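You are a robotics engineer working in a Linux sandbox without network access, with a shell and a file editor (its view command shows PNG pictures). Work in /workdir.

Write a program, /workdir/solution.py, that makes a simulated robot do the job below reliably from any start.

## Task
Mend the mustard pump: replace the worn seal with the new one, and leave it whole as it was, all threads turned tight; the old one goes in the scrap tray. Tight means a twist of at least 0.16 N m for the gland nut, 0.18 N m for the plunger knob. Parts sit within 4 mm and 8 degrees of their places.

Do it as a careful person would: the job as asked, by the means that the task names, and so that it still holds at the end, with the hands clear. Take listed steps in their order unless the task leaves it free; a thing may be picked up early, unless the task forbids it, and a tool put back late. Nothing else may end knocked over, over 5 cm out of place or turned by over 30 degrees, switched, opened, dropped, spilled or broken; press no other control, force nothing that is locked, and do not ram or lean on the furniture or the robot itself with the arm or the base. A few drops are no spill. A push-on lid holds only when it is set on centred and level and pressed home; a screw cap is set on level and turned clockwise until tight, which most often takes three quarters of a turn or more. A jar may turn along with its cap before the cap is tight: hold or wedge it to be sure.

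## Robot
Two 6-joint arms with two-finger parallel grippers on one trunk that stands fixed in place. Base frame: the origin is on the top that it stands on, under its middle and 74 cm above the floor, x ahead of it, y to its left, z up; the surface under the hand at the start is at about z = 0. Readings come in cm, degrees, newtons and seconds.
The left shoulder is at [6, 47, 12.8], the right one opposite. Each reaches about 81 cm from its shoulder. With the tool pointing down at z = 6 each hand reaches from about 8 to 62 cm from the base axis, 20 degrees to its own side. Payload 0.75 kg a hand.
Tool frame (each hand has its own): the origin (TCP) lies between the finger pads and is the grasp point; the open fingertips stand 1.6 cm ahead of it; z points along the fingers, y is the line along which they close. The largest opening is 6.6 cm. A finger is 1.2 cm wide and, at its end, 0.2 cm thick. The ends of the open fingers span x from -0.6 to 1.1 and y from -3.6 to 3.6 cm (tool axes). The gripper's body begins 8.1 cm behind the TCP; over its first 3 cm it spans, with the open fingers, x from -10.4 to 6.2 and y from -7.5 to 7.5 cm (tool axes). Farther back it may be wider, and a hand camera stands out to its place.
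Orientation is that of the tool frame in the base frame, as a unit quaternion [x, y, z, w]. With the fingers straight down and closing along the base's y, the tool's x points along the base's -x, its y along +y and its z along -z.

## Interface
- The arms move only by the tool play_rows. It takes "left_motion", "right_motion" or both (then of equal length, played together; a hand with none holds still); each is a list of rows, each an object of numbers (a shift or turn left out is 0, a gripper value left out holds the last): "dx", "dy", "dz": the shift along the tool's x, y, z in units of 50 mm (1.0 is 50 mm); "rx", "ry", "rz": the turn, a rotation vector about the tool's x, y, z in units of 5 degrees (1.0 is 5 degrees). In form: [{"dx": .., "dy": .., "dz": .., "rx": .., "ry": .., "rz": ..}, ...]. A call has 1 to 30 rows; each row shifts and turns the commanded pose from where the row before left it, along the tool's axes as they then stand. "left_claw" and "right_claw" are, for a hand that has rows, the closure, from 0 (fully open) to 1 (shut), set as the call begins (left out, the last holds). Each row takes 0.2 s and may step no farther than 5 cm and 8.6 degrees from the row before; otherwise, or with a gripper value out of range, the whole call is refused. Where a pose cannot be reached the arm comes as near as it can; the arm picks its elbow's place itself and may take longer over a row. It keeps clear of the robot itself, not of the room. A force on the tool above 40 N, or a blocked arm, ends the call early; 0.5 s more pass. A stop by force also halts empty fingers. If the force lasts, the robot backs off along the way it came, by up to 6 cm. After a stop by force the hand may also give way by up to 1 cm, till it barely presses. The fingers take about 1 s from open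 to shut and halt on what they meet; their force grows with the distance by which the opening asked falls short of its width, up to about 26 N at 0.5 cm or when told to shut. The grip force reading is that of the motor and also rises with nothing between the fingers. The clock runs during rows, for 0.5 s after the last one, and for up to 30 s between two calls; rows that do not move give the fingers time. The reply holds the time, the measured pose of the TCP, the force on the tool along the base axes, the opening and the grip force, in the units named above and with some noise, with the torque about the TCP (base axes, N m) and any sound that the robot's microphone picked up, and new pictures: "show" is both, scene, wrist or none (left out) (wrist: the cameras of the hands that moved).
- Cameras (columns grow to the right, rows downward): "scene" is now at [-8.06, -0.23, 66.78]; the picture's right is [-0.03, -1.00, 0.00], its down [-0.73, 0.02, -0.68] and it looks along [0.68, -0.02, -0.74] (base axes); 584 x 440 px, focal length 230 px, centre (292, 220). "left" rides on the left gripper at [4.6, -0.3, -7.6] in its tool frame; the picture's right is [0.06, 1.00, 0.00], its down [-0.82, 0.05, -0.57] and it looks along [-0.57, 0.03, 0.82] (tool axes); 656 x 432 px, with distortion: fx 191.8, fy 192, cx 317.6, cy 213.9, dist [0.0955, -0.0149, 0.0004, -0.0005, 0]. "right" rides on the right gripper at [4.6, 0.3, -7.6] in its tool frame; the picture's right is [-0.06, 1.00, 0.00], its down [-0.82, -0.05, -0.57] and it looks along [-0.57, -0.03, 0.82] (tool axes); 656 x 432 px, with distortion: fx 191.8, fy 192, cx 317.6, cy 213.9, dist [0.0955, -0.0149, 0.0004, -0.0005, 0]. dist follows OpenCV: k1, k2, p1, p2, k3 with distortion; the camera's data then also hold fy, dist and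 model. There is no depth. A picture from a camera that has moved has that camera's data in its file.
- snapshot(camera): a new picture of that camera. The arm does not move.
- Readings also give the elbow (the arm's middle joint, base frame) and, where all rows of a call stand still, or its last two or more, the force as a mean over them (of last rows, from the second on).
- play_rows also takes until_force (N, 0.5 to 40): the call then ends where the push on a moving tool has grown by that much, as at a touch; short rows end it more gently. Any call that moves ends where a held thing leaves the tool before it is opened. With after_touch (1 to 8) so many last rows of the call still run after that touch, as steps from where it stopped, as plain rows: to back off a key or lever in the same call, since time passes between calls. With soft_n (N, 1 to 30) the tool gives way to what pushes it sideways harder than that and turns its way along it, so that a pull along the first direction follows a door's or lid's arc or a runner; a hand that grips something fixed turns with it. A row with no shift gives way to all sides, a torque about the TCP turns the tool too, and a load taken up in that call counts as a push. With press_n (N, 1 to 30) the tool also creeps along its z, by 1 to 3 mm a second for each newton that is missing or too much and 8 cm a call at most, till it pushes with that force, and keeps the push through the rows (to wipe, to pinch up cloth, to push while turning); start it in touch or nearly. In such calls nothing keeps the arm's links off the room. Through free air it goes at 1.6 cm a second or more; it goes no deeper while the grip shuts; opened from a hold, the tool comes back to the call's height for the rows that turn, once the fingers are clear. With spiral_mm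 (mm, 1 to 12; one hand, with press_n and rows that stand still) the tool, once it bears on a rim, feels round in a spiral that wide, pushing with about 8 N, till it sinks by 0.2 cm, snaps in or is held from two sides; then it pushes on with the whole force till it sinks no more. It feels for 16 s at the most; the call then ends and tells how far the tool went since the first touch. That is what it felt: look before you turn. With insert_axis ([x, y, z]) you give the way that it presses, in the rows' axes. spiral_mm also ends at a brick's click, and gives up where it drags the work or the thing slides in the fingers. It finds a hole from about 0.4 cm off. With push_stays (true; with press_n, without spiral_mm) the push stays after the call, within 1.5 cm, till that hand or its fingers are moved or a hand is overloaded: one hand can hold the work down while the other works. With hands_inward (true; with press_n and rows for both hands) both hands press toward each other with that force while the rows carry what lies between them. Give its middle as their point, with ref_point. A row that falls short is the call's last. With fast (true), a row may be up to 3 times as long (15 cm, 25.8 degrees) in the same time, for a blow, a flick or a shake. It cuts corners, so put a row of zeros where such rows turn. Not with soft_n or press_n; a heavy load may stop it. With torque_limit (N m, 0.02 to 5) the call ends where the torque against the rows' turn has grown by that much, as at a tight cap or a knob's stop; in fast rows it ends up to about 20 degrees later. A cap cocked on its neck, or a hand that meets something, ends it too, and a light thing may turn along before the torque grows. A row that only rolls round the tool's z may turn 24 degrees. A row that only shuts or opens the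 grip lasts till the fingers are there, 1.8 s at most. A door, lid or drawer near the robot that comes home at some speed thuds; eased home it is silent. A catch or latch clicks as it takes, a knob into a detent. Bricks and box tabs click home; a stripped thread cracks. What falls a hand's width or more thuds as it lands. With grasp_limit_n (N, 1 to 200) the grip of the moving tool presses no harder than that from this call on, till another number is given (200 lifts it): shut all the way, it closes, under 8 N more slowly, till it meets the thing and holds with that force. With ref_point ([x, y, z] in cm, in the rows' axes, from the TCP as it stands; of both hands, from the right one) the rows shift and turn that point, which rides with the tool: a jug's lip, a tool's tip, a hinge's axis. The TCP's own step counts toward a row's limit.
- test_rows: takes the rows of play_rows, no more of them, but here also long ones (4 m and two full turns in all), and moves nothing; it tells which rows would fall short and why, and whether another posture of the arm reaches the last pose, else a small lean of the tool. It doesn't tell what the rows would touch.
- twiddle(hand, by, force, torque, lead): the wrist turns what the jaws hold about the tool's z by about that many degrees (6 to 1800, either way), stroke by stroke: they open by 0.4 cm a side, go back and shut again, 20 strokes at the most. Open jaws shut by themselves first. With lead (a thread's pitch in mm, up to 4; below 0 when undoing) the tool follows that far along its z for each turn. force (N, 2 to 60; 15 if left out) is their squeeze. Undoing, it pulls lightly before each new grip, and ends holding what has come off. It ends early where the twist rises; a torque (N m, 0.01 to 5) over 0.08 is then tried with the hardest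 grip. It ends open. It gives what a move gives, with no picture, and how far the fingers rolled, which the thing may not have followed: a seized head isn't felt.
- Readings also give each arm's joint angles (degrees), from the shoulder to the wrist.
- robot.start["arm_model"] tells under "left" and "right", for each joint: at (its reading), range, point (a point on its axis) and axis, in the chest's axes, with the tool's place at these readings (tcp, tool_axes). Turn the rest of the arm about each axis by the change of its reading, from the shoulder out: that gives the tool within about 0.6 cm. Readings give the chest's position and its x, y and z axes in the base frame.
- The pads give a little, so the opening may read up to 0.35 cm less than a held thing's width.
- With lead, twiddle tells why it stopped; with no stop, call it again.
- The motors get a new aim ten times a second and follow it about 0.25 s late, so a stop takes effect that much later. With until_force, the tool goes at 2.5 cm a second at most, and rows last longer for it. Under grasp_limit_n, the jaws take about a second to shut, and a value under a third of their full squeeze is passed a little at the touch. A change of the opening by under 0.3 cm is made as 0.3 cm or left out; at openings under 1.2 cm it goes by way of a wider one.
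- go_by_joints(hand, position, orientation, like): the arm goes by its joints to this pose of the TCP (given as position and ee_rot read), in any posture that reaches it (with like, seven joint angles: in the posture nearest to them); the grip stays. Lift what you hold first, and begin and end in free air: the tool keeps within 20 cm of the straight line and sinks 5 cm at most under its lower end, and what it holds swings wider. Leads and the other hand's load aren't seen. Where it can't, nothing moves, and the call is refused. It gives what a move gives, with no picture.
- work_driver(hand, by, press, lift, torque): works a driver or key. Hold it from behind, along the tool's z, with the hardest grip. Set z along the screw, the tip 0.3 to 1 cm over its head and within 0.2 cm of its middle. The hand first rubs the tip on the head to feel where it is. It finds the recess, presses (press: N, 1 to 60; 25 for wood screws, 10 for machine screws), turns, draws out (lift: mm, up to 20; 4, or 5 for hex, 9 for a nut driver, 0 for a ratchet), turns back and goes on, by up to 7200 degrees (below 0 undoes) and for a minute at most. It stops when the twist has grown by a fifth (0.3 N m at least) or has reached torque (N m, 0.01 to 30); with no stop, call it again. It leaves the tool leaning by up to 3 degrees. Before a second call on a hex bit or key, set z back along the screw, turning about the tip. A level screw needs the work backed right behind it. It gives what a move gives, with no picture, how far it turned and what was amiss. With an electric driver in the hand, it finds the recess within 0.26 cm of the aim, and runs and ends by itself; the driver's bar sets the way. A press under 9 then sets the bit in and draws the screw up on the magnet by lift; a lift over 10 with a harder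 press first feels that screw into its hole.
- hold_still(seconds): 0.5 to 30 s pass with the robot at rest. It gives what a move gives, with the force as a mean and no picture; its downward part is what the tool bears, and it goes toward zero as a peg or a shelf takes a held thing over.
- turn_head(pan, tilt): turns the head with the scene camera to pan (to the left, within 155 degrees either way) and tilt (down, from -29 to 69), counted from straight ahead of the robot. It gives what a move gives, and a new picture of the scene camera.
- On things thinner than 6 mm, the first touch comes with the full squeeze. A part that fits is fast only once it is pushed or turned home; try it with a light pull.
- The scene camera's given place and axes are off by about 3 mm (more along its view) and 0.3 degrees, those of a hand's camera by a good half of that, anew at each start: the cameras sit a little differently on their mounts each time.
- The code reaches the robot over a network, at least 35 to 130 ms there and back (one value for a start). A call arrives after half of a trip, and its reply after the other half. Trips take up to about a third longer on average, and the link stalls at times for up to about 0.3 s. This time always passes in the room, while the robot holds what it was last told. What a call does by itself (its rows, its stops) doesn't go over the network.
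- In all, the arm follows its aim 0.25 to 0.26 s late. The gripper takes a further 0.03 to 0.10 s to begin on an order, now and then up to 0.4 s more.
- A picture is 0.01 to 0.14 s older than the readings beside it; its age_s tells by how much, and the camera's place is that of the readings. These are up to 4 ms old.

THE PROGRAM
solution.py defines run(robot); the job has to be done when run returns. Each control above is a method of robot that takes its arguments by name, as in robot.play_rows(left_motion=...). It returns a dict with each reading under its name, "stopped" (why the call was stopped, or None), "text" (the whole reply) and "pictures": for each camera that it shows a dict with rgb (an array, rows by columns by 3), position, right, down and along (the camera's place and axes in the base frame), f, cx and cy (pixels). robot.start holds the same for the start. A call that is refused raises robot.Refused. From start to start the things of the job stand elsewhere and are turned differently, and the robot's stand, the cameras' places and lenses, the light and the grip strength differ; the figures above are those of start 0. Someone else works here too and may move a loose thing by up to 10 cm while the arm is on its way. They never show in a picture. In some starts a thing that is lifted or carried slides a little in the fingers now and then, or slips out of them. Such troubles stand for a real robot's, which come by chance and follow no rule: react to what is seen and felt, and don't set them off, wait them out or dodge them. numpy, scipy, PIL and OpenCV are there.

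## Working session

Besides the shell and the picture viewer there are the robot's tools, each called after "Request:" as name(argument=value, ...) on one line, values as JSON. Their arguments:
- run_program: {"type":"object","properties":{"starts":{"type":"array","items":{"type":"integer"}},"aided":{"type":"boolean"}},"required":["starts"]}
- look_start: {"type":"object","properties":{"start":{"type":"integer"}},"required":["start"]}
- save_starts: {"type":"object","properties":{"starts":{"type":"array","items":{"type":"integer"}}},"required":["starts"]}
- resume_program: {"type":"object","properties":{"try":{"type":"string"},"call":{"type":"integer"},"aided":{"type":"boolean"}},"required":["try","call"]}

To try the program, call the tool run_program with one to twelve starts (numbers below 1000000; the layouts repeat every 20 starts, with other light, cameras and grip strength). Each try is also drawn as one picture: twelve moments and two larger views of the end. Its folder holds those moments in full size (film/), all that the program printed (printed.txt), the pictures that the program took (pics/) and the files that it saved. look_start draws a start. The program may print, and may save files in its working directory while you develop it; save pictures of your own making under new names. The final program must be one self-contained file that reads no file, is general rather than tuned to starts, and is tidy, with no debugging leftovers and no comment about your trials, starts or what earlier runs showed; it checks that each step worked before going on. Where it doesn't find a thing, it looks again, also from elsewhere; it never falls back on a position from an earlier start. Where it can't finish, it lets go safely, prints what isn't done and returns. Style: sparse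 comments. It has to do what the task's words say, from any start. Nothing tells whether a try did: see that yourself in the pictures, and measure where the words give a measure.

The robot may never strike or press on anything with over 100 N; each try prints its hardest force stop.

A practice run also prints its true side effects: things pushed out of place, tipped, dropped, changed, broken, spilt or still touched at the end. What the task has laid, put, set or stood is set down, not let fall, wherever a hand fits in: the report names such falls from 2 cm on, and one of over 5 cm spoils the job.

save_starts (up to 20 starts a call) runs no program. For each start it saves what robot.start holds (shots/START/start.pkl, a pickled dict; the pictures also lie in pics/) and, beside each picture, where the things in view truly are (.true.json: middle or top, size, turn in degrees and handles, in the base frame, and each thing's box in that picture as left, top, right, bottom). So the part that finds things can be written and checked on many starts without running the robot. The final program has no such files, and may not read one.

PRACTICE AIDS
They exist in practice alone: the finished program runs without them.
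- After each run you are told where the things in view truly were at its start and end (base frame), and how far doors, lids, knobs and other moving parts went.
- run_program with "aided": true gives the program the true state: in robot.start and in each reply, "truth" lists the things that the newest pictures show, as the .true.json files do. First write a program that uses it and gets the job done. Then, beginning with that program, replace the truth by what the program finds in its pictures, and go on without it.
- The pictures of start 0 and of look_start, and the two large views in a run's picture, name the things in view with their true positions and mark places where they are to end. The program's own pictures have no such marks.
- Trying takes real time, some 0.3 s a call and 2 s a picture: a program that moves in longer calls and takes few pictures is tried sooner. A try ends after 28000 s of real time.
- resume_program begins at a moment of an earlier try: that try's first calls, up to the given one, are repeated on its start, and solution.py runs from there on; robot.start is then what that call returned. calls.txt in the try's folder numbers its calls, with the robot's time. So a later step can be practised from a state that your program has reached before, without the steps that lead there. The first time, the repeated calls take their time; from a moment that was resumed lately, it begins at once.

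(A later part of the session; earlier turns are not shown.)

```bash
cd /workdir && head -c 28000 src/e_job.py
```

```text
ABOVE_ROD = ROD_TOP + 2.8
STROKE = 320
HARDEST = 200
TRIES = 8
GRAZE = .3  # by so much the rough outlines of the hand and of things may overlap
LEANS = (0, 20, -25, 38, -52)  # leaning farther, the gripper's body would meet the table


class Blocked(Trouble):
    pass


def frame(jaws, lean):
    """Tool axes for fingers that close along jaws and lean about that line."""
    return rot(jaws * lean) @ np.stack([np.cross(UP, jaws), jaws, -UP], 1)


def tip_depth(R):
    return -(FINGER_EDGE[1:3] @ R.T)[:, 2].min()


class Job:
    def __init__(self, robot):
        self.robot, self.table = robot, Table()
        self.hands = [Hand(robot, 'left'), Hand(robot, 'right')]
        self.knob = Screwed('plunger knob', KNOB, 'yellow', 19.3, 20.05, .125, .18, .42, KNOB_TOP)
        self.spring = Part('spring', cylinder(1.06, 3.9, 'coil', .12), 'coil', 15.3, .5)
        self.nut = Screwed('gland nut', cylinder(2.14, 3.8, 'black'), 'black', 11.5, 12.7, .2, .16, 1.6, NUT_TOP)
        self.bush = Part('bush', cylinder(1.25, 1.2, 'white'), 'white', 13.7)
        self.worn = Part('worn seal', cylinder(1.35, 1., 'ochre'), 'ochre', 12.7)
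        self.seal = Part('new seal', cylinder(1.35, 1., 'blue'), 'blue', 12.7)
        self.seal.level = None
        self.parts = [self.worn, self.seal, self.bush, self.nut, self.spring, self.knob]
        self.worker, self.active = None, None

    # Getting about

    def other(self, hand):
        return self.hands[hand is self.hands[0]]

    def crowding(self, hand, q, points, ignore=None, floor=False):
        """A cost for how near these points of the hand, and its forearm, come to things, and the least gap."""
        p, R, joints, _ = hand.chain(q + hand.fix[:6])
        P, margin = p + points @ R.T, .8 * (points[:, 2] < -8)
        gaps = self.table.clearance(P, [part for part in self.parts if part not in (ignore, hand.load)]) - margin
        arm = np.linspace(joints[4], joints[2], 8)[:4] - self.table.pump
        gaps = np.r_[np.minimum(gaps, P[:, 2] - margin) if floor else gaps, beside(np.hypot(*arm.T[:2]) - 6, arm[:, 2] - ROD_TOP - 5)]
        least = min(gaps.min(), (P[:, 2] - margin).min())
        return .4 * np.sqrt((np.maximum(0, 3 - gaps) ** 4).sum()) + 40 * max(0, -least), least

    def route(self, hand, ways):
        """The joint path of that way which keeps clearest of everything; None if all are blocked."""
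        points = hand.outline(hand.width)
        best, limit = (np.inf, None), min(0, self.crowding(hand, hand.q, points)[1]) - GRAZE
        for way in ways:
            path = [hand.q]
            for q in way:
                if q is not None:
                    path += hand.line(path[-1], q, 2.5)
            costs, gaps = np.array([self.crowding(hand, q, points, floor=True) for q in path[1:]]).T
            if gaps.min() > limit and len(path) + 4 * costs.sum() < best[0]:
                best = len(path) + 4 * costs.sum(), path[1:]
            if len(way) == 1 and not costs.any():
                break
        return best[1]

    def travel(self, hand, end):
        if end is None:
            raise Blocked(f'the {hand.side} hand does not reach there')
        if self.active is not hand:
            self.go_home()
            self.active = hand
        p1, R1 = hand.pose(end)

        def over(p, along, roll, z):
            for back in (0, 4, 8, 12):
                q = hand.posture(p * FLAT + z * UP + back * unit(hand.base - p * FLAT), along if z < 15 else -UP, roll)
                if q is not None:
                    return q

        ways = [[]]
        for z in (9, 16, 24):
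            first = [over(hand.p, hand.R[:, 2], hand.q[5], z)] if z > hand.p[2] + 1 else []
            last = [over(p1, R1[:, 2], end[5], z)] if z > p1[2] + 1 else []
            ways += [first + last] + [first, last] * bool(first and last)
        ways += [[over(p1, R1[:, 2], end[5], hand.p[2])], [over(hand.p, hand.R[:, 2], hand.q[5], p1[2])]]
        path = (self.route(hand, [way + [end] for way in ways])
                or self.route(hand, [[hand.backed(hand.q, 6)] + way + [hand.backed(end, 6), end] for way in ways]))
        if path is None:
            raise Blocked(f'the {hand.side} hand has no free way')
        hand.follow(path)

    def home(self, hand):
        return hand.posture(hand.base + [20, 0, 33])

    def go_home(self):
        hand = self.active
        if hand:
            self.travel(hand, self.home(hand))
            self.active = None

    def over_pump(self, roll, z):
        self.travel(self.worker, self.worker.posture(self.table.pump + z * UP, roll=roll))

    def facing(self, hand, offset):
        """Posture at this offset from the pump, on the hand's own side, with its camera toward the pump."""
        offset = np.array(offset) * [1, hand.sign, 1]
        return hand.placed(self.table.pump + offset, frame(unit(np.cross(offset, UP)), 0))

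    def choose(self, hand, part, options):
        """Cost and posture of the best of these options (cost, TCP, axes), given reach and room."""
        best = np.inf, None
        for cost, p, R in sorted(options, key=lambda option: option[0]):
            if cost >= best[0]:
                break
            q = hand.placed(p, R)
            back = None if q is None else hand.backed(q, 7)
            if back is not None and max(abs(q[5]), abs(back[5])) < 166 and abs(q - back).max() < 40:
                points = hand.outline(part.span(part.held[1] if hand.load else R.T @ part.axis) + 1.6)
                crowding, gap = self.crowding(hand, q, points, part)
                cost += crowding + max(0, 35 - min(q[4], back[4])) / 4
                cost += abs(q[5] - hand.q[5]) / 200 + min(np.linalg.norm(rotvec(R.T @ hand.R)), 15) / 20
                if cost < best[0] and min(gap, *(self.crowding(hand, k, points, part)[1] for k in (back, (q + back) / 2))) > -GRAZE:
                    best = cost, q
        return best

    # Looking

    def survey(self):
        self.go_home()
        for tilt in (58, 48, 68):
            view = View(self.robot.turn_head(pan=0, tilt=tilt)['pictures']['scene'])
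            if self.table.find_pump(view) and self.table.tray.find(view):
                self.table.board.find(view)
                self.table.map(view)
                return view
        raise Trouble('the pump and the tray are not to be seen')

    def circle_pump(self):
        views = []
        for roll in (-120, 0, 120):
            self.over_pump(roll, 25)
            views.append(self.worker.look())
        return views

    def look_down_rod(self, z):
        hand, roll = self.worker, STROKE / 2 * self.worker.sign
        q = hand.posture(self.table.pump + 15 * UP, roll=roll)
        self.travel(hand, None if q is None else hand.posture(self.table.pump + z * UP - 4.5 * hand.pose(q)[1][:, 0], roll=roll))
        return hand.look()

    def see_whole_pump(self, view, nut, slide=0.):
        fit = Fit(view, [JAR, LID, nut, KNOB_TOP], self.table.pump, UP,
                  [0, LID_Z, self.nut.seat, self.knob.seat], 1, 5, np.array([0, 0, slide, slide]), 25)
        if np.sort(fit.share)[-2] < .5:
            raise Trouble('the pump is not where it was')
        return fit

    def calibrate(self, hand):
        table, fits = self.table, []
        hand.fix = np.zeros(12)
        for offset in ((-6, 22, 26), (-6, 21, 12)) + ((-12, 14, 20),) * (hand is not self.worker):
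            self.travel(hand, self.facing(hand, offset))
            fits.append(self.see_whole_pump(hand.look(), self.nut.shape))
        if hand is self.worker:
            fits += [self.see_whole_pump(view, NUT_TOP) for view in self.circle_pump()]
        foot = hand.calibrate(fits, table.pump)
        if hand is self.worker:
            table.pump = foot
            for fit in fits:
                fit.view.R, fit.view.t = hand.camera(fit.view.q, hand.fix)
            table.find_spout([fit.view for fit in fits])

    def take_stock(self):
        for hand in self.hands:
            found = hand.find_mount(self.robot.start)
            hand.follow(hand.line(hand.q, self.home(hand), 4))
            if not found:
                hand.find_mount(hand.play(STILL, show='wrist'))
        self.spot_part(self.survey(), self.seal)
        self.worker = min(self.hands, key=lambda hand: np.linalg.norm(hand.base - self.table.pump))
        self.calibrate(self.other(self.worker))
        self.calibrate(self.worker)

    def see_pump(self, view, part=None):
        """Finds the pump's axis anew, and the height of a threaded part on it."""
        hand, table = self.worker, self.table
        shown = [p for p in (self.nut, self.knob) if p.level is not None]
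        blockers = [(p.shape, table.pump + p.level * UP, UP) for p in (self.spring,) if p.level is not None]
        if hand.load:
            centre, axis = hand.load_pose()
            blockers.append((hand.load.shape, centre - axis * hand.load.height / 2, axis))
        for search in (10, 25):
            fit = Fit(view, [LID] + [p.from_above for p in shown], table.pump, UP, [LID_Z] + [p.level for p in shown],
                      np.array([.5, .5, .08]), .25, [0] + [.3 * (p is part) for p in shown], search, blockers)
            if fit.share[0] > .55 and fit.share[-1] > .35:
                break
        if fit.share[0] < .4:
            raise Trouble('the pump is not where it was')
        table.pump = fit.at(fit.levels[-1] + 2) * FLAT
        if part in shown:
            if fit.share[-1] < .35:
                part.level = part.centre = None
                raise Trouble(f'the {part.name} is not seen on the pump')
            part.level = fit.levels[-1] + fit.foot[2]
        return fit

    def see_load(self, hand, view):
        """Finds how the part sits in the fingers, in which it may have slid or turned."""
        part, (centre, axis), best = hand.load, hand.load_pose(), .4
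        for turn, slide in [(0, 0), (0, .6), (0, -.6)] + [(turn, 0) for turn in (10, -10, 20, -20, 30, -30, 45, -45)]:
            c, a, share = part.fit(view, centre + slide * hand.R[:, 2], rot(turn * hand.R[:, 1]) @ axis, shift=.4, tilt=1, search=16)
            c, a = hand.R.T @ (c - hand.p), hand.R.T @ a
            score = share - abs(turn) / 400 - .07 * bool(turn)
            if score > best and abs(c[1]) < .25:
                best, part.held = score, (c, squared(a))
            if best > .9:
                break
        return best

    def spot_part(self, view, part, within=200.):
        """Places where a picture shows something like the part, the nearest to its last place first."""
        table = self.table
        known = [p.points(p.centre, p.axis, .7) for p in self.parts if p is not part and p.level is None and p.centre is not None]
        mask, (jar, *rest) = view.mask(part.colour), table.pump_bodies()
        anywhere = part is self.seal
        mask = mask & ~view.shadow(known + rest, 1) & (view.changed | anywhere)
        places = [p for p in patches(view, mask & ~view.shadow([jar], 1), part.shape, part.height / 2)
                  if sample(table.tall, p) > -1 and (anywhere or sample(table.unsure, p) < 2)]
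        places += [p for p in patches(view, mask, part.shape, LID_Z + part.height / 2) if table.floor(p) == LID_Z]
        if part.centre is not None:
            places.sort(key=lambda p: np.linalg.norm((p - part.centre) * FLAT))
            places = [p for p in places if np.linalg.norm((p - part.centre) * FLAT) < within]
        elif places:
            part.centre = places[0]
        return places

    def examine(self, view, part):
        """Finds the pose of a loose part in a close picture."""
        return any(part.locate(view, p, self.table.floor(p)) for p in [part.centre] + self.spot_part(view, part, 14)[:2])

    def on_rod(self, part):
        """Whether this part is the uppermost on the pump."""
        view = self.look_down_rod(25)
        self.see_pump(view)
        centre, _, share = part.fit(view, self.table.pump + (part.free + part.height / 2) * UP, UP,
                                    shift=np.array([.15, .15, .3]), tilt=.3)
        top = view.values(view.mask(part.colour), rims(part.radius - .3, part.height / 2, part.height / 2, centre))
        return share > .6 and top.mean() > .4

    def viewpoints(self, part):
        yield self.survey()
        if self.on_rod(part):
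            part.level = part.free
            raise Trouble(f'the {part.name} is back on the pump')
        views = self.circle_pump()
        self.table.find_spout(views)
        yield from views
        for hand in (self.worker, self.other(self.worker)):
            for offset in ((-6, 22, 26), (11, 13, 22), (-13, 8, 22), (0, 40, 24)):
                try:
                    self.travel(hand, self.facing(hand, offset))
                except Blocked:
                    continue
                yield hand.look()
        self.go_home()
        for pan in (40, -40):
            yield View(self.robot.turn_head(pan=pan, tilt=55)['pictures']['scene'])

    # Picking up and setting down

    def grasp(self, hand, part):
        """The best posture for taking a loose part, and its cost; one that is not upright is taken so that it can be stood up."""
        floor, options = part.centre[2] - part.rise(part.axis), []
        lying = abs(part.axis[2]) < .5
        for turn in range(0, 360, 90 if lying else 20):
            for lean in LEANS:
                R = frame(rot(turn * UP) @ part.axis if lying else heading(turn), lean)
                slant = part.slant(R.T @ part.axis)
                p = part.centre - R @ [.3, 0, part.hold - part.height / 2]
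                p[2] = max(p[2], floor + .2 + tip_depth(R))
                beyond = abs(slant - np.clip(slant, min(LEANS), max(LEANS)))
                options.append((8 * (abs(slant) > 7) + .4 * beyond + abs(lean) / 30 + 15 * by_ends(R.T @ part.axis), p, R))
        return self.choose(hand, part, options)

    def hover(self, user, part):
        """Brings the best placed hand over the part and looks at it; the posture for taking it, or None."""
        for n in range(5):
            plans = [(cost + 8 * (hand is not user), hand, q) for hand in self.hands for cost, q in [self.grasp(hand, part)]]
            cost, hand, q = min(plans, key=lambda plan: plan[0])
            if q is None:
                return None
            p, R = hand.pose(q)
            over, width = p - R[:, 2] * (2 * part.rise(part.axis) + 3), part.span(R.T @ part.axis) + 1.6
            if abs(hand.width - width) > .3:
                hand.open(width)
            if n and np.linalg.norm(hand.p - over) < 2.5 and np.linalg.norm(rotvec(R.T @ hand.R)) < 15:
                return q
            try:
                self.travel(hand, hand.placed(over, R, q))
            except Blocked:
                return None
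            if not self.examine(hand.look(), part):
                return None

    def find(self, user, part):
        """Like hover, but looks about if the part is not in its last place."""
        last = part.centre
        q = None if last is None else self.hover(user, part)
        if q is not None:
            return q
        tried = []
        for view in self.viewpoints(part):
            part.centre = last
            for place in self.spot_part(view, part)[:3]:
                if sum(np.linalg.norm(place - p) < 2 for p in tried) < 2:
                    tried.append(place)
                    part.centre, part.axis = place, UP
                    q = self.hover(user, part)
                    if q is not None:
                        return q
        part.centre = last
        raise Trouble(f'the {part.name} is not to be found')

    def close_on(self, hand, part, centre, axis, force):
        opening = hand.width
        hand.shut(force)
        width, axis, loose_on_rod = hand.width, squared(hand.R.T @ axis), part.level is not None and not part.pitch
        if not -.35 < width - part.span(axis) < (.12 if loose_on_rod and part is self.bush else .35):
            if loose_on_rod and width > part.width:
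                part.level += .2  # the fingers have caught what lies under it
            elif loose_on_rod:
                part.level = part.centre = None
            hand.open(opening)
            raise Trouble(f'the fingers closed to {width} cm, which is not the {part.name}')
        hand.load, hand.grip = part, width
        part.held = hand.R.T @ (centre - hand.p) * [1, 0, 1], axis

    def pick(self, user, part):
        q = self.find(user, part)
        hand = self.active
        p, R = hand.pose(q)
        hand.move(p - R[:, 2] * (2 * part.rise(part.axis) + .3), R)
        hand.settle(p, .15)
        self.close_on(hand, part, part.centre, part.axis, part.force)
        hand.move(hand.p + 4 * unit(UP - R[:, 2]), step=1.5)
        return hand

    def free_spots(self, part, users):
        """Costs and places of bare table that all these hands reach."""
        table, P = self.table, GROUND[::3, ::3].reshape(-1, 3)
        from_pump = np.linalg.norm(P - table.pump, axis=1)
        cost = 4 * np.maximum(0, 5 - sample(table.bare, P)) ** 2 + .3 * np.maximum(0, 13 - sample(table.tall, P)) ** 2
        cost += np.maximum(0, 16 - from_pump) ** 2 * .4 + .15 * from_pump
        for user in users:
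            out = np.linalg.norm(P - user.base, axis=1)
            cost += np.maximum(0, abs(out - 38) - 12) ** 2 * .15 + 100 * (out > 57)
        for p in self.parts:
            if p is not part and p.level is None and p.centre is not None:
                cost += 2 * np.maximum(0, 9 - np.linalg.norm(P - p.centre * FLAT, axis=1)) ** 2
        return [(cost[i], P[i]) for i in np.argsort(cost)[:40:2]]

    def touch_down(self, part, spot, R):
        """Place of the TCP at which the held part, or else a fingertip, meets the spot."""
        centre, axis = R @ part.held[0], R @ part.held[1]
        return spot - centre * FLAT + max(part.rise(axis) - centre[2], tip_depth(R)) * UP

    def stance(self, hand, spots):
        """The best posture for setting the held part on one of these spots: upright, or else a quarter turn nearer to that."""
        part, options = hand.load, []
        slant = part.slant(part.held[1])
        for quarters in range(-2, 3):
            ideal = slant - 90 * quarters
            for lean in {0, np.clip(ideal, min(LEANS), max(LEANS)), np.clip(ideal, -25, 20)}:
                off = (lean - ideal) / (6 if quarters or part.height > 3 else 14)
                for turn in range(0, 360, 30) if abs(off) < 3 else ():
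                    R = frame(heading(turn), lean)
                    options += [(cost + 15 * abs(quarters) + off ** 2 + abs(lean) / 15, self.touch_down(part, spot, R), R)
                                for cost, spot in spots]
        return self.choose(hand, part, options)[1]

    def set_down(self, hand, spots):
        part = hand.load
        for _ in range(3):
            q, slant = self.stance(hand, spots), part.slant(part.held[1])
            if q is None:
                raise Trouble(f'no place for the {part.name}')
            p, R = hand.pose(q)
            spot = min((s for _, s in spots), key=lambda s: np.linalg.norm(self.touch_down(part, s, R) - p))
            self.travel(hand, hand.placed(p + 4 * UP, R, q))
            view = hand.look()
            if self.table.tray.inside(spot) > 0 and not self.table.shows_tray(view, spot):
                raise Trouble('the tray is not where it was')
            self.see_load(hand, view)
            if abs(part.slant(part.held[1]) - slant) < 7:
                break
        p = self.touch_down(part, spot, R)
        hand.settle(p + .7 * UP, .4, .4)
        hand.move(p - .3 * UP, step=.4, touching=True)
        hand.relax()
        part.centre, axis = hand.load_pose()
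        part.axis = unit(axis * FLAT) if abs(axis[2]) < .4 else UP * np.sign(axis[2])
        hand.open(part.span(part.held[1]) + 1.6)
        hand.move(hand.p - R[:, 2] * (2 * part.rise(part.axis) + 3), step=1.5)
        if not self.examine(hand.look(), part):
            raise Trouble(f'the {part.name} is not where it was set down')

    def put_aside(self, hand, *users):
        self.set_down(hand, self.free_spots(hand.load, (hand,) + users))

    def fetch(self, user, part, upright=True):
        """Ends with the part in this hand."""
        for _ in range(7):
            hand = self.pick(user, part)
            if hand is user and (abs(part.slant(part.held[1])) < 8 or not upright):
                return
            self.put_aside(hand, user)
        raise Trouble(f'could not take up the {part.name}')

    # At the pump

    def on_axis(self, hand):
        return np.linalg.norm((hand.p - self.table.pump) * FLAT) < 1.5

    def take_hold(self, part, roll, force):
        hand, clear = self.worker, part.level + part.height + 2.2
        if not self.on_axis(hand):
            self.over_pump(roll, max(ABOVE_ROD, clear + .5))
        if not 1 < hand.width - part.width < 2:
            hand.open(part.width + 1.5)
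        if abs(hand.q[5] - roll) > 5:
            hand.spin(roll)
        self.see_pump(hand.look(), part)
        if hand.p[2] > clear + 2:
            hand.move(self.table.pump + clear * UP)
            self.see_pump(hand.look(), part)
        grip = self.table.pump + (part.level + part.hold) * UP
        if part.height > 1.5:
            hand.settle(grip, .12)
        else:
            hand.settle(grip + (part.height - .75) * UP, .2, .12)
            hand.relax()
        self.close_on(hand, part, self.table.pump + (part.level + part.height / 2) * UP, UP, force)

    def stroke(self, part, way, force, **options):
        """Takes hold of the part and turns it along its thread, clockwise for way = 1."""
        hand, rows = self.worker, 30 if way > 0 else 14
        turn = way * STROKE / rows
        self.take_hold(part, way * STROKE / 2 * hand.sign, force)
        hand.relax(.3)
        return hand.play([[0, 0, part.pitch * turn / 360, 0, 0, turn]] * rows, **options)

    def unscrew(self, part):
        hand, lead = self.worker, part.pitch * STROKE / 360
        due = (part.free - part.level) / lead + .5
        for n in range(1, 14):
            self.stroke(part, -1, HARDEST)
            if n > due and part.level > part.free - 1.2 * part.pitch:
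                p = hand.p
                hand.move(p + 1.3 * UP, step=.4, touching=True)
                if hand.p[2] > p[2] + .7:
                    return
                hand.move(p, touching=True)
            part.level = min(part.level + lead, part.free)
            hand.open(part.width + 1.4)
        raise Trouble(f'the {part.name} does not come loose')

    def take_off(self, part):
        hand = self.worker
        if part.pitch:
            self.unscrew(part)
        else:
            self.take_hold(part, 0., part.force)
        part.level = None
        top = self.table.pump + (ROD_TOP + part.hold + 1.2) * UP
        spare = next((z for z in (1.5, 1, .5) if hand.posture(top + (z + .3) * UP) is not None), 0)
        hand.move(top + spare * UP, step=.8)
        if hand.p[2] < top[2] - .4:
            hand.settle(top, .3, .35)

    def put_on(self, part):
        """Lowers the held part over the rod as far as it goes without turning."""
        hand, table = self.worker, self.table
        view = self.look_down_rod(ROD_TOP + part.hold + 1.5)
        self.see_load(hand, view)
        self.see_pump(view)
        centre, axis = part.held
        if abs(part.slant(axis)) > 9:
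            raise Trouble(f'the {part.name} has turned in the fingers')
        foot = centre + axis * np.sign(axis[2]) * part.height / 2

        def at(level):
            return table.pump + level * UP - hand.R @ foot

        def gap():
            return hand.p[2] - at(part.free)[2]

        hand.move(at(ROD_TOP + 1.2))
        hand.shut(HARDEST)
        hand.settle(at(ROD_TOP + .5), .07)
        while gap() > .4:
            before = gap()
            goal = max(before - 1.4, -.3)
            hand.move(at(part.free + goal), step=.5, touching=True)
            if gap() > max(goal + .6, .4):
                hand.feel()
                if gap() > max(before - .3, .55):
                    raise Trouble(f'the {part.name} does not go over the rod')
                if gap() < .55:
                    break
        part.level = part.free
        hand.relax()

    def tighten(self, part):
        """Turns on in small steps with the hardest grip; True if the twist, less friction, was enough."""
        hand, twists, snug = self.worker, [], None
        self.take_hold(part, 100 * hand.sign, HARDEST)
        hand.relax(.5)
        for _ in range(30):
            hand.play([[0, 0, 0, 0, 0, 3]] + [STILL[0]] * 2)
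            twists.append(hand.twist)
            if snug is None and hand.twist > .15:
                snug = hand.q[5]
            if hand.twist > part.tight + .18 or snug is not None and abs(hand.q[5] - snug) > 26:
                break
        hand.open(part.width + 1.4)
        return max(twists) > part.tight + .12

    def screw_on(self, part):
        hand = self.worker
        for _ in range(11):
            snug = self.stroke(part, 1, 12, torque_limit=.12)['stopped'] or hand.twist > .14
            part.level = max(part.level - part.pitch * STROKE / 360, part.seat)
            hand.open(part.width + 1.4)
            if snug and self.tighten(part):
                self.see_pump(hand.look(), part)
                if part.level < part.seat + .3:
                    return
                break
        if part.level > part.seat + .3:
            self.take_off(part)
        raise Trouble(f'the {part.name} does not go tight on its seat')

    # The steps of the job; each can be begun again after recover

    def remove(self, part):
        if part.level is not None:
            self.take_off(part)
        else:
            self.pick(self.worker, part)
        self.put_aside(self.active)

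    def scrap(self, part):
        tray = self.table.tray
        hand = min(self.hands, key=lambda h: np.linalg.norm(h.base - tray.middle))
        if part.level is not None:
            self.take_off(part)
        if self.other(hand).load:
            self.put_aside(self.other(hand), hand)
        if not hand.load:
            self.find(hand, part)
            if self.table.shows_tray(self.active.look(), part.centre):
                return
            self.fetch(hand, part, upright=False)
        self.set_down(hand, [(0, tray.middle + .4 * UP)])
        if not self.table.shows_tray(hand.look(), part.centre):
            raise Trouble(f'the {part.name} is not in the tray')

    def install(self, part):
        hand = self.worker
        if part.level is None:
            self.fetch(hand, part)
            self.put_on(part)
        elif not part.pitch:
            self.take_hold(part, 0., part.force)
        hand.open(part.width + 1.4)
        if part.pitch:
            self.screw_on(part)
        hand.move(self.table.pump + (ABOVE_ROD + 1) * UP, step=1.5)
        if not part.pitch and not self.on_rod(part):
            part.level = part.centre = None
            raise Trouble(f'the {part.name} is not on the pump')

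    def inspect(self):
        self.travel(self.worker, self.facing(self.worker, (-6, 22, 26)))
        levels = self.see_whole_pump(self.worker.look(), self.nut.shape, .5).levels
        for part, level in zip((self.nut, self.knob), levels[2:]):
            if level > part.seat + .35:
                raise Trouble(f'the {part.name} is not on its seat')
        self.scrap(self.worn)
        self.go_home()

    def recover(self):
        """Backs off, takes a new look at the table and sets down what is still held."""
        hand = self.active
        if hand:
            hand.take(self.robot.hold_still(seconds=1))
            part = hand.load
            if part and (part.level is not None or hand.slipped()):
                part.centre = None
                hand.open(part.width + 1.4)
            rise = ABOVE_ROD + 1 - hand.p[2] if self.on_axis(hand) else min(4, 
```

```bash
cd /workdir && tail -c +28001 src/e_job.py
```

```text
20 - hand.p[2])
            if rise > 0:
                hand.move(hand.p + rise * UP, hand.R, step=1)
        self.survey()
        if hand and hand.load:
            self.put_aside(hand)

    def attempt(self, step, *parts):
        """Does a step, beginning again after trouble; False if it cannot be done."""
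        for tries in range(TRIES):
            try:
                if tries:
                    self.recover()
                step(*parts)
                return True
            except (Trouble, self.robot.Refused) as trouble:
                print(f'Trouble: {trouble}')
        return False

    def steps(self):
        return ([('finding the pump and the tray', self.take_stock)]
                + [(f'taking off the {p.name}', self.remove, p) for p in (self.knob, self.spring, self.nut, self.bush)]
                + [('putting the worn seal in the tray', self.scrap, self.worn)]
                + [(f'fitting the {p.name}', self.install, p) for p in (self.seal, self.bush, self.nut, self.spring, self.knob)]
                + [('the final check', self.inspect)])


def run(robot):
    job = Job(robot)
    steps = job.steps()
    while steps and job.attempt(*steps[0][1:]):
        del steps[0]
    if steps:
        job.attempt(job.recover)
        job.attempt(job.go_home)
        print('Not done: ' + ', '.join(step[0] for step in steps))
    else:
        print('The pump is mended and the worn seal is in the tray.')
```

```bash
cd /workdir && cat src/a_vision.py
```

```text
"""Replaces the worn seal of the mustard pump. Lengths are in cm, angles in degrees."""
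import cv2
import numpy as np
from scipy.ndimage import distance_transform_edt, map_coordinates
from scipy.spatial.transform import Rotation

UP = np.array([0., 0., 1.])
FLAT = np.array([1., 1., 0.])
CELL = .5
GROUND = np.stack(np.meshgrid(np.arange(-15, 75, CELL), np.arange(-70, 70, CELL), 0., indexing='ij'), -1)[:, :, 0]


def unit(v):
    return v / (np.linalg.norm(v, axis=-1, keepdims=True) + 1e-12)


def rot(v):
    return cv2.Rodrigues(np.radians(np.asarray(v, float)))[0]


def rotvec(R):
    return Rotation.from_matrix(R).as_rotvec(degrees=True)


def angle(a, b):
    return float(np.degrees(np.arccos(np.clip(a @ b, -1, 1))))


def basis(axis, toward):
    e = unit(toward - axis * (axis @ toward))
    return np.stack([e, np.cross(axis, e), axis], 1)


def heading(degrees):
    return rot(degrees * UP)[:, 0]


def rims(r, z0, z1, foot, axis=UP, n=16):
    """Points on the two rims of a cylinder."""
    th = np.arange(n) * 2 * np.pi / n
    P = np.concatenate([np.c_[r * np.cos(th), r * np.sin(th), np.full(n, z)] for z in (z0, z1)])
    return foot + P @ basis(axis, np.array([.6, .7, .1])).T


def refine(residual, x, sigma, weight, scale, rounds=3):
    """Robust Gauss-Newton with a zero-mean prior on x."""
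    for _ in range(rounds):
        r = residual(x)
        J = np.stack([(residual(x + 1e-4 * e) - r) / 1e-4 for e in np.eye(len(x))], 1)
        Jw = J.T * (weight / (1 + (r / scale) ** 2))
        x = x - np.linalg.solve(Jw @ J + np.diag(sigma ** -2.), Jw @ r + x / sigma ** 2)
    return x


class Shape:
    """A round part: solids (r, z0, z1) and the edges (arc, r, z, channel) that it shows, true to within rough."""

    def __init__(self, solids, edges, rough=0.):
        self.solids, self.edges, self.rough = solids, edges, rough
        self.radius = max(s[0] for s in solids)
        self.height = max(s[2] for s in solids)


class View:
    """A picture and its camera."""

    def __init__(self, pic, R=None, t=None):
        self.rgb = pic['rgb'].astype(np.float32)
        if R is None:
            u, _, v = np.linalg.svd(np.stack([pic['right'], pic['down'], pic['along']], 1))
            R, t = u @ v, np.array(pic['position'], float)
        self.R, self.t = R, t
        self.K = np.array([[pic['f'], 0, pic['cx']], [0, pic.get('fy', pic['f']), pic['cy']], [0, 0, 1.]])
        self.dist = np.array(pic.get('dist', [0.] * 5), float)
        self.h, self.w = self.rgb.shape[:2]
        self.free = self.changed = np.ones((self.h, self.w), bool)
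        self.cache = {}

    def pixels(self, Q):
        z = np.maximum(Q[..., 2], .5)
        x, y = Q[..., 0] / z, Q[..., 1] / z
        k1, k2, p1, p2, _ = self.dist
        r2 = np.minimum(x * x + y * y, 4.5)
        g = 1 + k1 * r2 + k2 * r2 * r2
        x, y = x * g + 2 * p1 * x * y + p2 * (r2 + 2 * x * x), y * g + p1 * (r2 + 2 * y * y) + 2 * p2 * x * y
        return np.stack([self.K[0, 0] * x + self.K[0, 2], self.K[1, 1] * y + self.K[1, 2]], -1)

    def project(self, P):
        return self.pixels((np.asarray(P, float) - self.t) @ self.R)

    def rays(self, uv):
        uv = np.asarray(uv, float).reshape(-1, 1, 2)
        n = cv2.undistortPointsIter(uv, self.K, self.dist, None, None, (3, 30, 1e-6))[:, 0]
        return unit(np.c_[n, np.ones(len(n))]) @ self.R.T

    def on_plane(self, uv, z):
        d = self.rays(uv)
        return self.t + d * ((z - self.t[2]) / np.minimum(d[:, 2:], -1e-3))

    def sees(self, uv):
        u, v = np.round(uv).astype(int).T
        inside = (u > 4) & (u < self.w - 5) & (v > 4) & (v < self.h - 5)
        return inside & self.free[np.clip(v, 0, self.h - 1), np.clip(u, 0, self.w - 1)]

    def values(self, image, P):
        """What an image of this view holds at those of these points that are in sight."""
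        uv = self.project(P)
        u, v = uv[self.sees(uv)].round().astype(int).T
        return image[v, u]

    def hull(self, P):
        return cv2.convexHull(np.clip(self.project(P), -2000, 2000).round().astype(np.int32))

    def shadow(self, bodies, margin=0):
        """The pixels that these convex bodies cover."""
        out = np.zeros((self.h, self.w), np.uint8)
        for P in bodies:
            if ((P - self.t) @ self.R[:, 2]).max() > 1:
                cv2.fillConvexPoly(out, self.hull(P), 1)
        return cv2.dilate(out, np.ones((2 * margin + 1,) * 2, np.uint8)) > 0

    def mask(self, colour):
        if 'tints' not in self.cache:
            r, g, b = cv2.split(np.log(cv2.GaussianBlur(self.rgb, (0, 0), .8) + 8))
            tints = np.stack([r - g, g - b, (r + g + b) / 3], -1)
            top = self.values(tints, GROUND[30:140:3, 60:220:3].reshape(-1, 3))
            top = top[(top[:, 0] > .1) & (abs(top[:, 1] - top[:, 0] - .15) < .25)]
            wood = np.median(top[top[:, :2].sum(1) >= np.median(top[:, :2].sum(1))], 0)
            wood = np.median(top[abs(top - wood)[:, :2].sum(1) < .15], 0)
            self.cache['tints'] = cv2.split(tints - wood)
        return COLOURS[colour](*self.cache['tints']) & self.free

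    def compare(self, earlier):
        """Notes what has changed since an earlier picture, if that was taken from the same place."""
        if np.linalg.norm(rotvec(self.R.T @ earlier.R)) < .3:
            now, then = (np.log(cv2.GaussianBlur(view.rgb, (0, 0), .8) + 25) for view in (self, earlier))
            self.changed = abs(now - then - np.median(now - then, (0, 1))).max(2) > .13

    def channel(self, name):
        if name not in self.cache:
            r, g, b = cv2.split(cv2.GaussianBlur(self.rgb, (0, 0), .6))
            self.cache[name] = CHANNELS[name](r, g, b)
        return self.cache[name]


def closed(image, size):
    return cv2.morphologyEx(image, cv2.MORPH_CLOSE, cv2.getStructuringElement(cv2.MORPH_ELLIPSE, (size, size)))


def texture(level):
    """High where fine bright and dark lines lie close together."""
    return closed(np.minimum(closed(level, 5) + closed(-level, 5), .3), 9)


def contrast(level):
    mean, square = (cv2.GaussianBlur(x, (0, 0), 2) for x in (level, level ** 2))
    return np.sqrt(np.maximum(square - mean ** 2, 0))


# Each channel is higher on its part than around it; a step of 1 is a faint edge.
CHANNELS = {
    'yellow': lambda r, g, b: (np.minimum(r, g) - b) / 10,
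    'grey': lambda r, g, b: 20 * (b - r) / ((r + g + b) / 3 + 30),
    'dark': lambda r, g, b: -(r + g + b) / 24,
    'black': lambda r, g, b: CHANNELS['dark'](r, g, b) + .6 * CHANNELS['grey'](r, g, b),
    'white': lambda r, g, b: (b - .4 * r) / 7,
    'blue': lambda r, g, b: (b - r) / 8,
    'ochre': lambda r, g, b: 20 * (2 * np.log(g + 8) - np.log(r + 8) - np.log(b + 8)),
    'coil': lambda r, g, b: 12 * texture(np.log((r + g + b) / 3 + 25)) + .6 * closed(CHANNELS['grey'](r, g, b), 7),
}

# Colours by their log red/green, log green/blue and log brightness, each less that of the table top.
COLOURS = {
    'wood': lambda a, b, v: (abs(a) < .09) & (abs(b) < .15) & (a + b > -.17),
    'red': lambda a, b, v: (a > .25) & (a - b > .3),
    'yellow': lambda a, b, v: (b > .5) & (a < .15),
    'ochre': lambda a, b, v: (b - 1.5 * a > .17) & (b > .08) & (b < .55),
    'blue': lambda a, b, v: a + b < -.95,
    'white': lambda a, b, v: (a + b < -.2) & (a + b > -.9) & (v > 0),
    'black': lambda a, b, v: (a + b < -.2) & (a + b > -.9) & (v < -.1) | (v < -1.2),
    'steel': lambda a, b, v: (a + b < -.17) & (a + b > -.9) & (v > -.55),
    'grey': lambda a, b, v: (a + b < -.17) & (a + b > -.9),
    'coil': lambda a, b, v: (closed(-a - b, 7) > .08) & (a + b > -.9) & (contrast(v) > .08),
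}


def hidden(P, eye, solids):
    out = np.zeros(len(P), bool)
    D = eye - P + [0, 0, 1e-9]
    nearest = -(P[:, :2] * D[:, :2]).sum(1) / ((D[:, :2] ** 2).sum(1) + 1e-9)
    for r, z0, z1 in solids:
        ta, tb = (z0 - P[:, 2]) / D[:, 2], (z1 - P[:, 2]) / D[:, 2]
        lo, hi = np.maximum(np.minimum(ta, tb), 0), np.minimum(np.maximum(ta, tb), 1)
        t = np.clip(nearest, lo, np.maximum(hi, lo))
        out |= (hi > lo) & (np.linalg.norm(P[:, :2] + t[:, None] * D[:, :2], axis=1) < r)
    return out


def outline(edge, eye, focal):
    """Points, tangents and outward normals of an edge, for an eye in the x-z plane."""
    arc, r, z = edge[:3]
    limb = np.arccos(min(r / (eye[0] + 1e-9), 1))
    if arc in ('top', 'bottom'):
        arc = 'far' if (eye[2] > z) == (arc == 'top') else 'near'
    if arc == 'side':
        n = max(2, int((z[1] - z[0]) * 3)) if limb > .3 else 0
        zs, th = np.tile(np.linspace(z[0], z[1], n + 2)[1:-1], 2), np.repeat([limb, -limb], n)
        T = np.tile(UP, (2 * n, 1))
    else:
        n = int(np.clip(1.8 * r * focal / np.hypot(eye[0], eye[2] - z), 20, 120))
        th = (np.arange(n) + .5) / n * 2 * np.pi - np.pi
        lo, hi = {'far': (limb, 4), 'back': (1.9, 4), 'near': (0, limb), 'all': (0, 4)}[arc]
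        th = th[(abs(th) > lo) & (abs(th) < hi)]
        zs, T = th * 0 + z, np.stack([-np.sin(th), np.cos(th), th * 0], 1)
    N = np.stack([np.cos(th), np.sin(th), th * 0], 1)
    return N * r + zs[:, None] * UP, T, N


def edge_points(view, shapes, foot, axis, levels, blockers):
    B = basis(axis, view.t - foot)
    eye, groups = (view.t - foot) @ B, []
    for i, (shape, h) in enumerate(zip(shapes, levels)):
        own = [(r - .06, z0 + .03, z1 - .03) for r, z0, z1 in shape.solids]
        above = [(r + .12, z0 + k + .03, z1 + k + .1) for other, k in zip(shapes[i + 1:], levels[i + 1:])
                 for r, z0, z1 in other.solids]
        for edge in shape.edges:
            P, T, N = outline(edge, eye - h * UP, view.K[0, 0])
            W = foot + (P + h * UP) @ B.T
            uv = view.project(W)
            n = unit(view.project(W + .01 * T @ B.T) - uv)[:, ::-1] * [1, -1]
            n *= np.sign(((view.project(W + .01 * N @ B.T) - uv) * n).sum(1))[:, None]
            ok = view.sees(uv) & ~hidden(P, eye - h * UP, own) & ~hidden(P + h * UP, eye, above)
            if edge[0] == 'top':
                ok &= ~hidden(P, 2 * P - eye + h * UP, own)
            for other, c, a in blockers:
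                C = basis(a, view.t - c)
                ok &= ~hidden((W - c) @ C, (view.t - c) @ C, [(r + .2, z0 - .15, z1 + .15) for r, z0, z1 in other.solids])
            if ok.any():
                groups.append(dict(part=np.full(ok.sum(), i), channel=edge[3], P=P[ok], uv=uv[ok], n=n[ok]))
    return B, groups


def find_edges(view, channel, uv, n, reach):
    """Offset along each normal at which the channel falls most, and a weight for it."""
    t = np.arange(-reach - 1, reach + 1.01, .5)
    profile = 0
    for side in (-1, 0, 1):
        q = uv[:, None] + n[:, None] * t[:, None] + side * n[:, None, ::-1] * [1, -1]
        profile = profile + map_coordinates(view.channel(channel), [q[..., 1], q[..., 0]], order=1, mode='nearest') / 3
    G, t = profile[:, :-4] - profile[:, 4:], t[2:-2]
    peak = (G[:, 1:-1] >= G[:, :-2]) & (G[:, 1:-1] > G[:, 2:])
    score = np.where(peak, G[:, 1:-1] * (1 - .5 * (t[1:-1] / reach) ** 2), 0)
    k, i = score.argmax(1) + 1, np.arange(len(uv))
    before, top, after = G[i, k - 1], G[i, k], G[i, k + 1]
    offset = t[k] + .5 * np.clip(.5 * (before - after) / np.minimum(before - 2 * top + after, -1e-6), -1, 1)
    return offset, np.where(score.max(1) > 0, np.clip(top - .6, 0, 1), 0)


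def best_shift(view, groups, reach):
    d = np.arange(-reach, reach + 1)
    score = np.zeros((len(d), len(d)))
    for g in groups:
        gy, gx = np.gradient(cv2.GaussianBlur(view.channel(g['channel']), (0, 0), 1.5))
        u, v = g['uv'].round().astype(int).T[:, :, None, None]
        u, v = np.clip(u + d, 0, view.w - 1), np.clip(v + d[:, None], 0, view.h - 1)
        fall = -(gx[v, u] * g['n'][:, 0, None, None] + gy[v, u] * g['n'][:, 1, None, None])
        score += (np.clip(fall, -.3, 1) * view.free[v, u]).sum(0)
    row, col = np.unravel_index(score.argmax(), score.shape)
    return np.array([d[col], d[row]], float)


def patches(view, mask, shape, z):
    """Middles, taken at height z, of the patches that are about as large as the shape would be there."""
    mask = cv2.morphologyEx(mask.astype(np.uint8), cv2.MORPH_CLOSE, np.ones((3, 3), np.uint8))
    _, _, stats, middles = cv2.connectedComponentsWithStats(mask)
    found = []
    for area, uv in zip(stats[1:, 4], middles[1:]):
        if area > 5 and view.rays(uv)[0, 2] < -.2:
            p = view.on_plane(uv, z)[0]
            size = area / (cv2.contourArea(view.hull(rims(shape.radius, -shape.height / 2, shape.height / 2, p))) + 1)
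            if .12 < size < 2.2:
                found.append((abs(np.log(size)), p))
    return [p for _, p in sorted(found, key=lambda f: f[0])]


class Fit:
    """Pose of coaxial shapes in a view, from a guess and how far off it may be."""

    def __init__(self, view, shapes, foot, axis, levels=(0,), shift=.5, tilt=2., slide=0., search=0, blockers=()):
        count, levels = len(shapes), np.array(levels, float)
        sigma = np.r_[np.ones(3) * shift, [np.radians(tilt)] * 2, np.ones(count) * slide] + 1e-5
        pivot, across = levels.mean() + shapes[-1].height / 2, basis(axis, view.t - foot)[:, :2]

        def pose(x):
            a = unit(axis + across @ x[3:5])
            return foot + pivot * (axis - a) + x[:3], a, levels + x[5:]

        def residual(x):
            c, a, h = pose(x)
            return ((view.project(c + (P + h[part, None] * UP) @ basis(a, B[:, 0]).T) - found) * n).sum(1)

        x, slack = np.zeros(5 + count), max(1, shapes[0].rough * view.K[0, 0] / np.linalg.norm(view.t - foot))
        self.view, self.foot, self.axis, self.levels = view, foot, axis, levels
        self.share, self.count = np.zeros(count), np.zeros(count, int)
        for reach in (0,) * bool(search) + (6, 4, 2.5, 2, 2):
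            B, groups = edge_points(view, shapes, *pose(x), blockers)
            if not groups:
                return
            P, uv, n, part = (np.concatenate([g[k] for g in groups]) for k in ('P', 'uv', 'n', 'part'))
            if reach:
                reach = max(reach, round(1.5 * slack))
                offset, weight = np.hstack([find_edges(view, g['channel'], g['uv'], g['n'], reach) for g in groups])
                found = uv + n * offset[:, None]
                x = refine(residual, x, sigma, weight * 1.5, reach / 4)
            else:
                shifts = [best_shift(view, [g for g in groups if g['part'][0] == i], search) for i in range(count)]
                found = uv + np.array(shifts)[part]
                x = refine(residual, x, sigma, np.full(len(P), .03), 8)
        self.foot, self.axis, self.levels = pose(x)
        good = (weight > .3) & (abs(residual(x)) < slack)
        self.count = np.bincount(part[good], minlength=count)
        self.share = self.count / np.maximum(np.bincount(part, minlength=count), 1)
        self.points = (P + self.levels[part, None] * UP)[good], found[good], n[good]
        self.uv, self.good = uv, good

    def at(self, height):
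        return self.foot + height * self.axis
```

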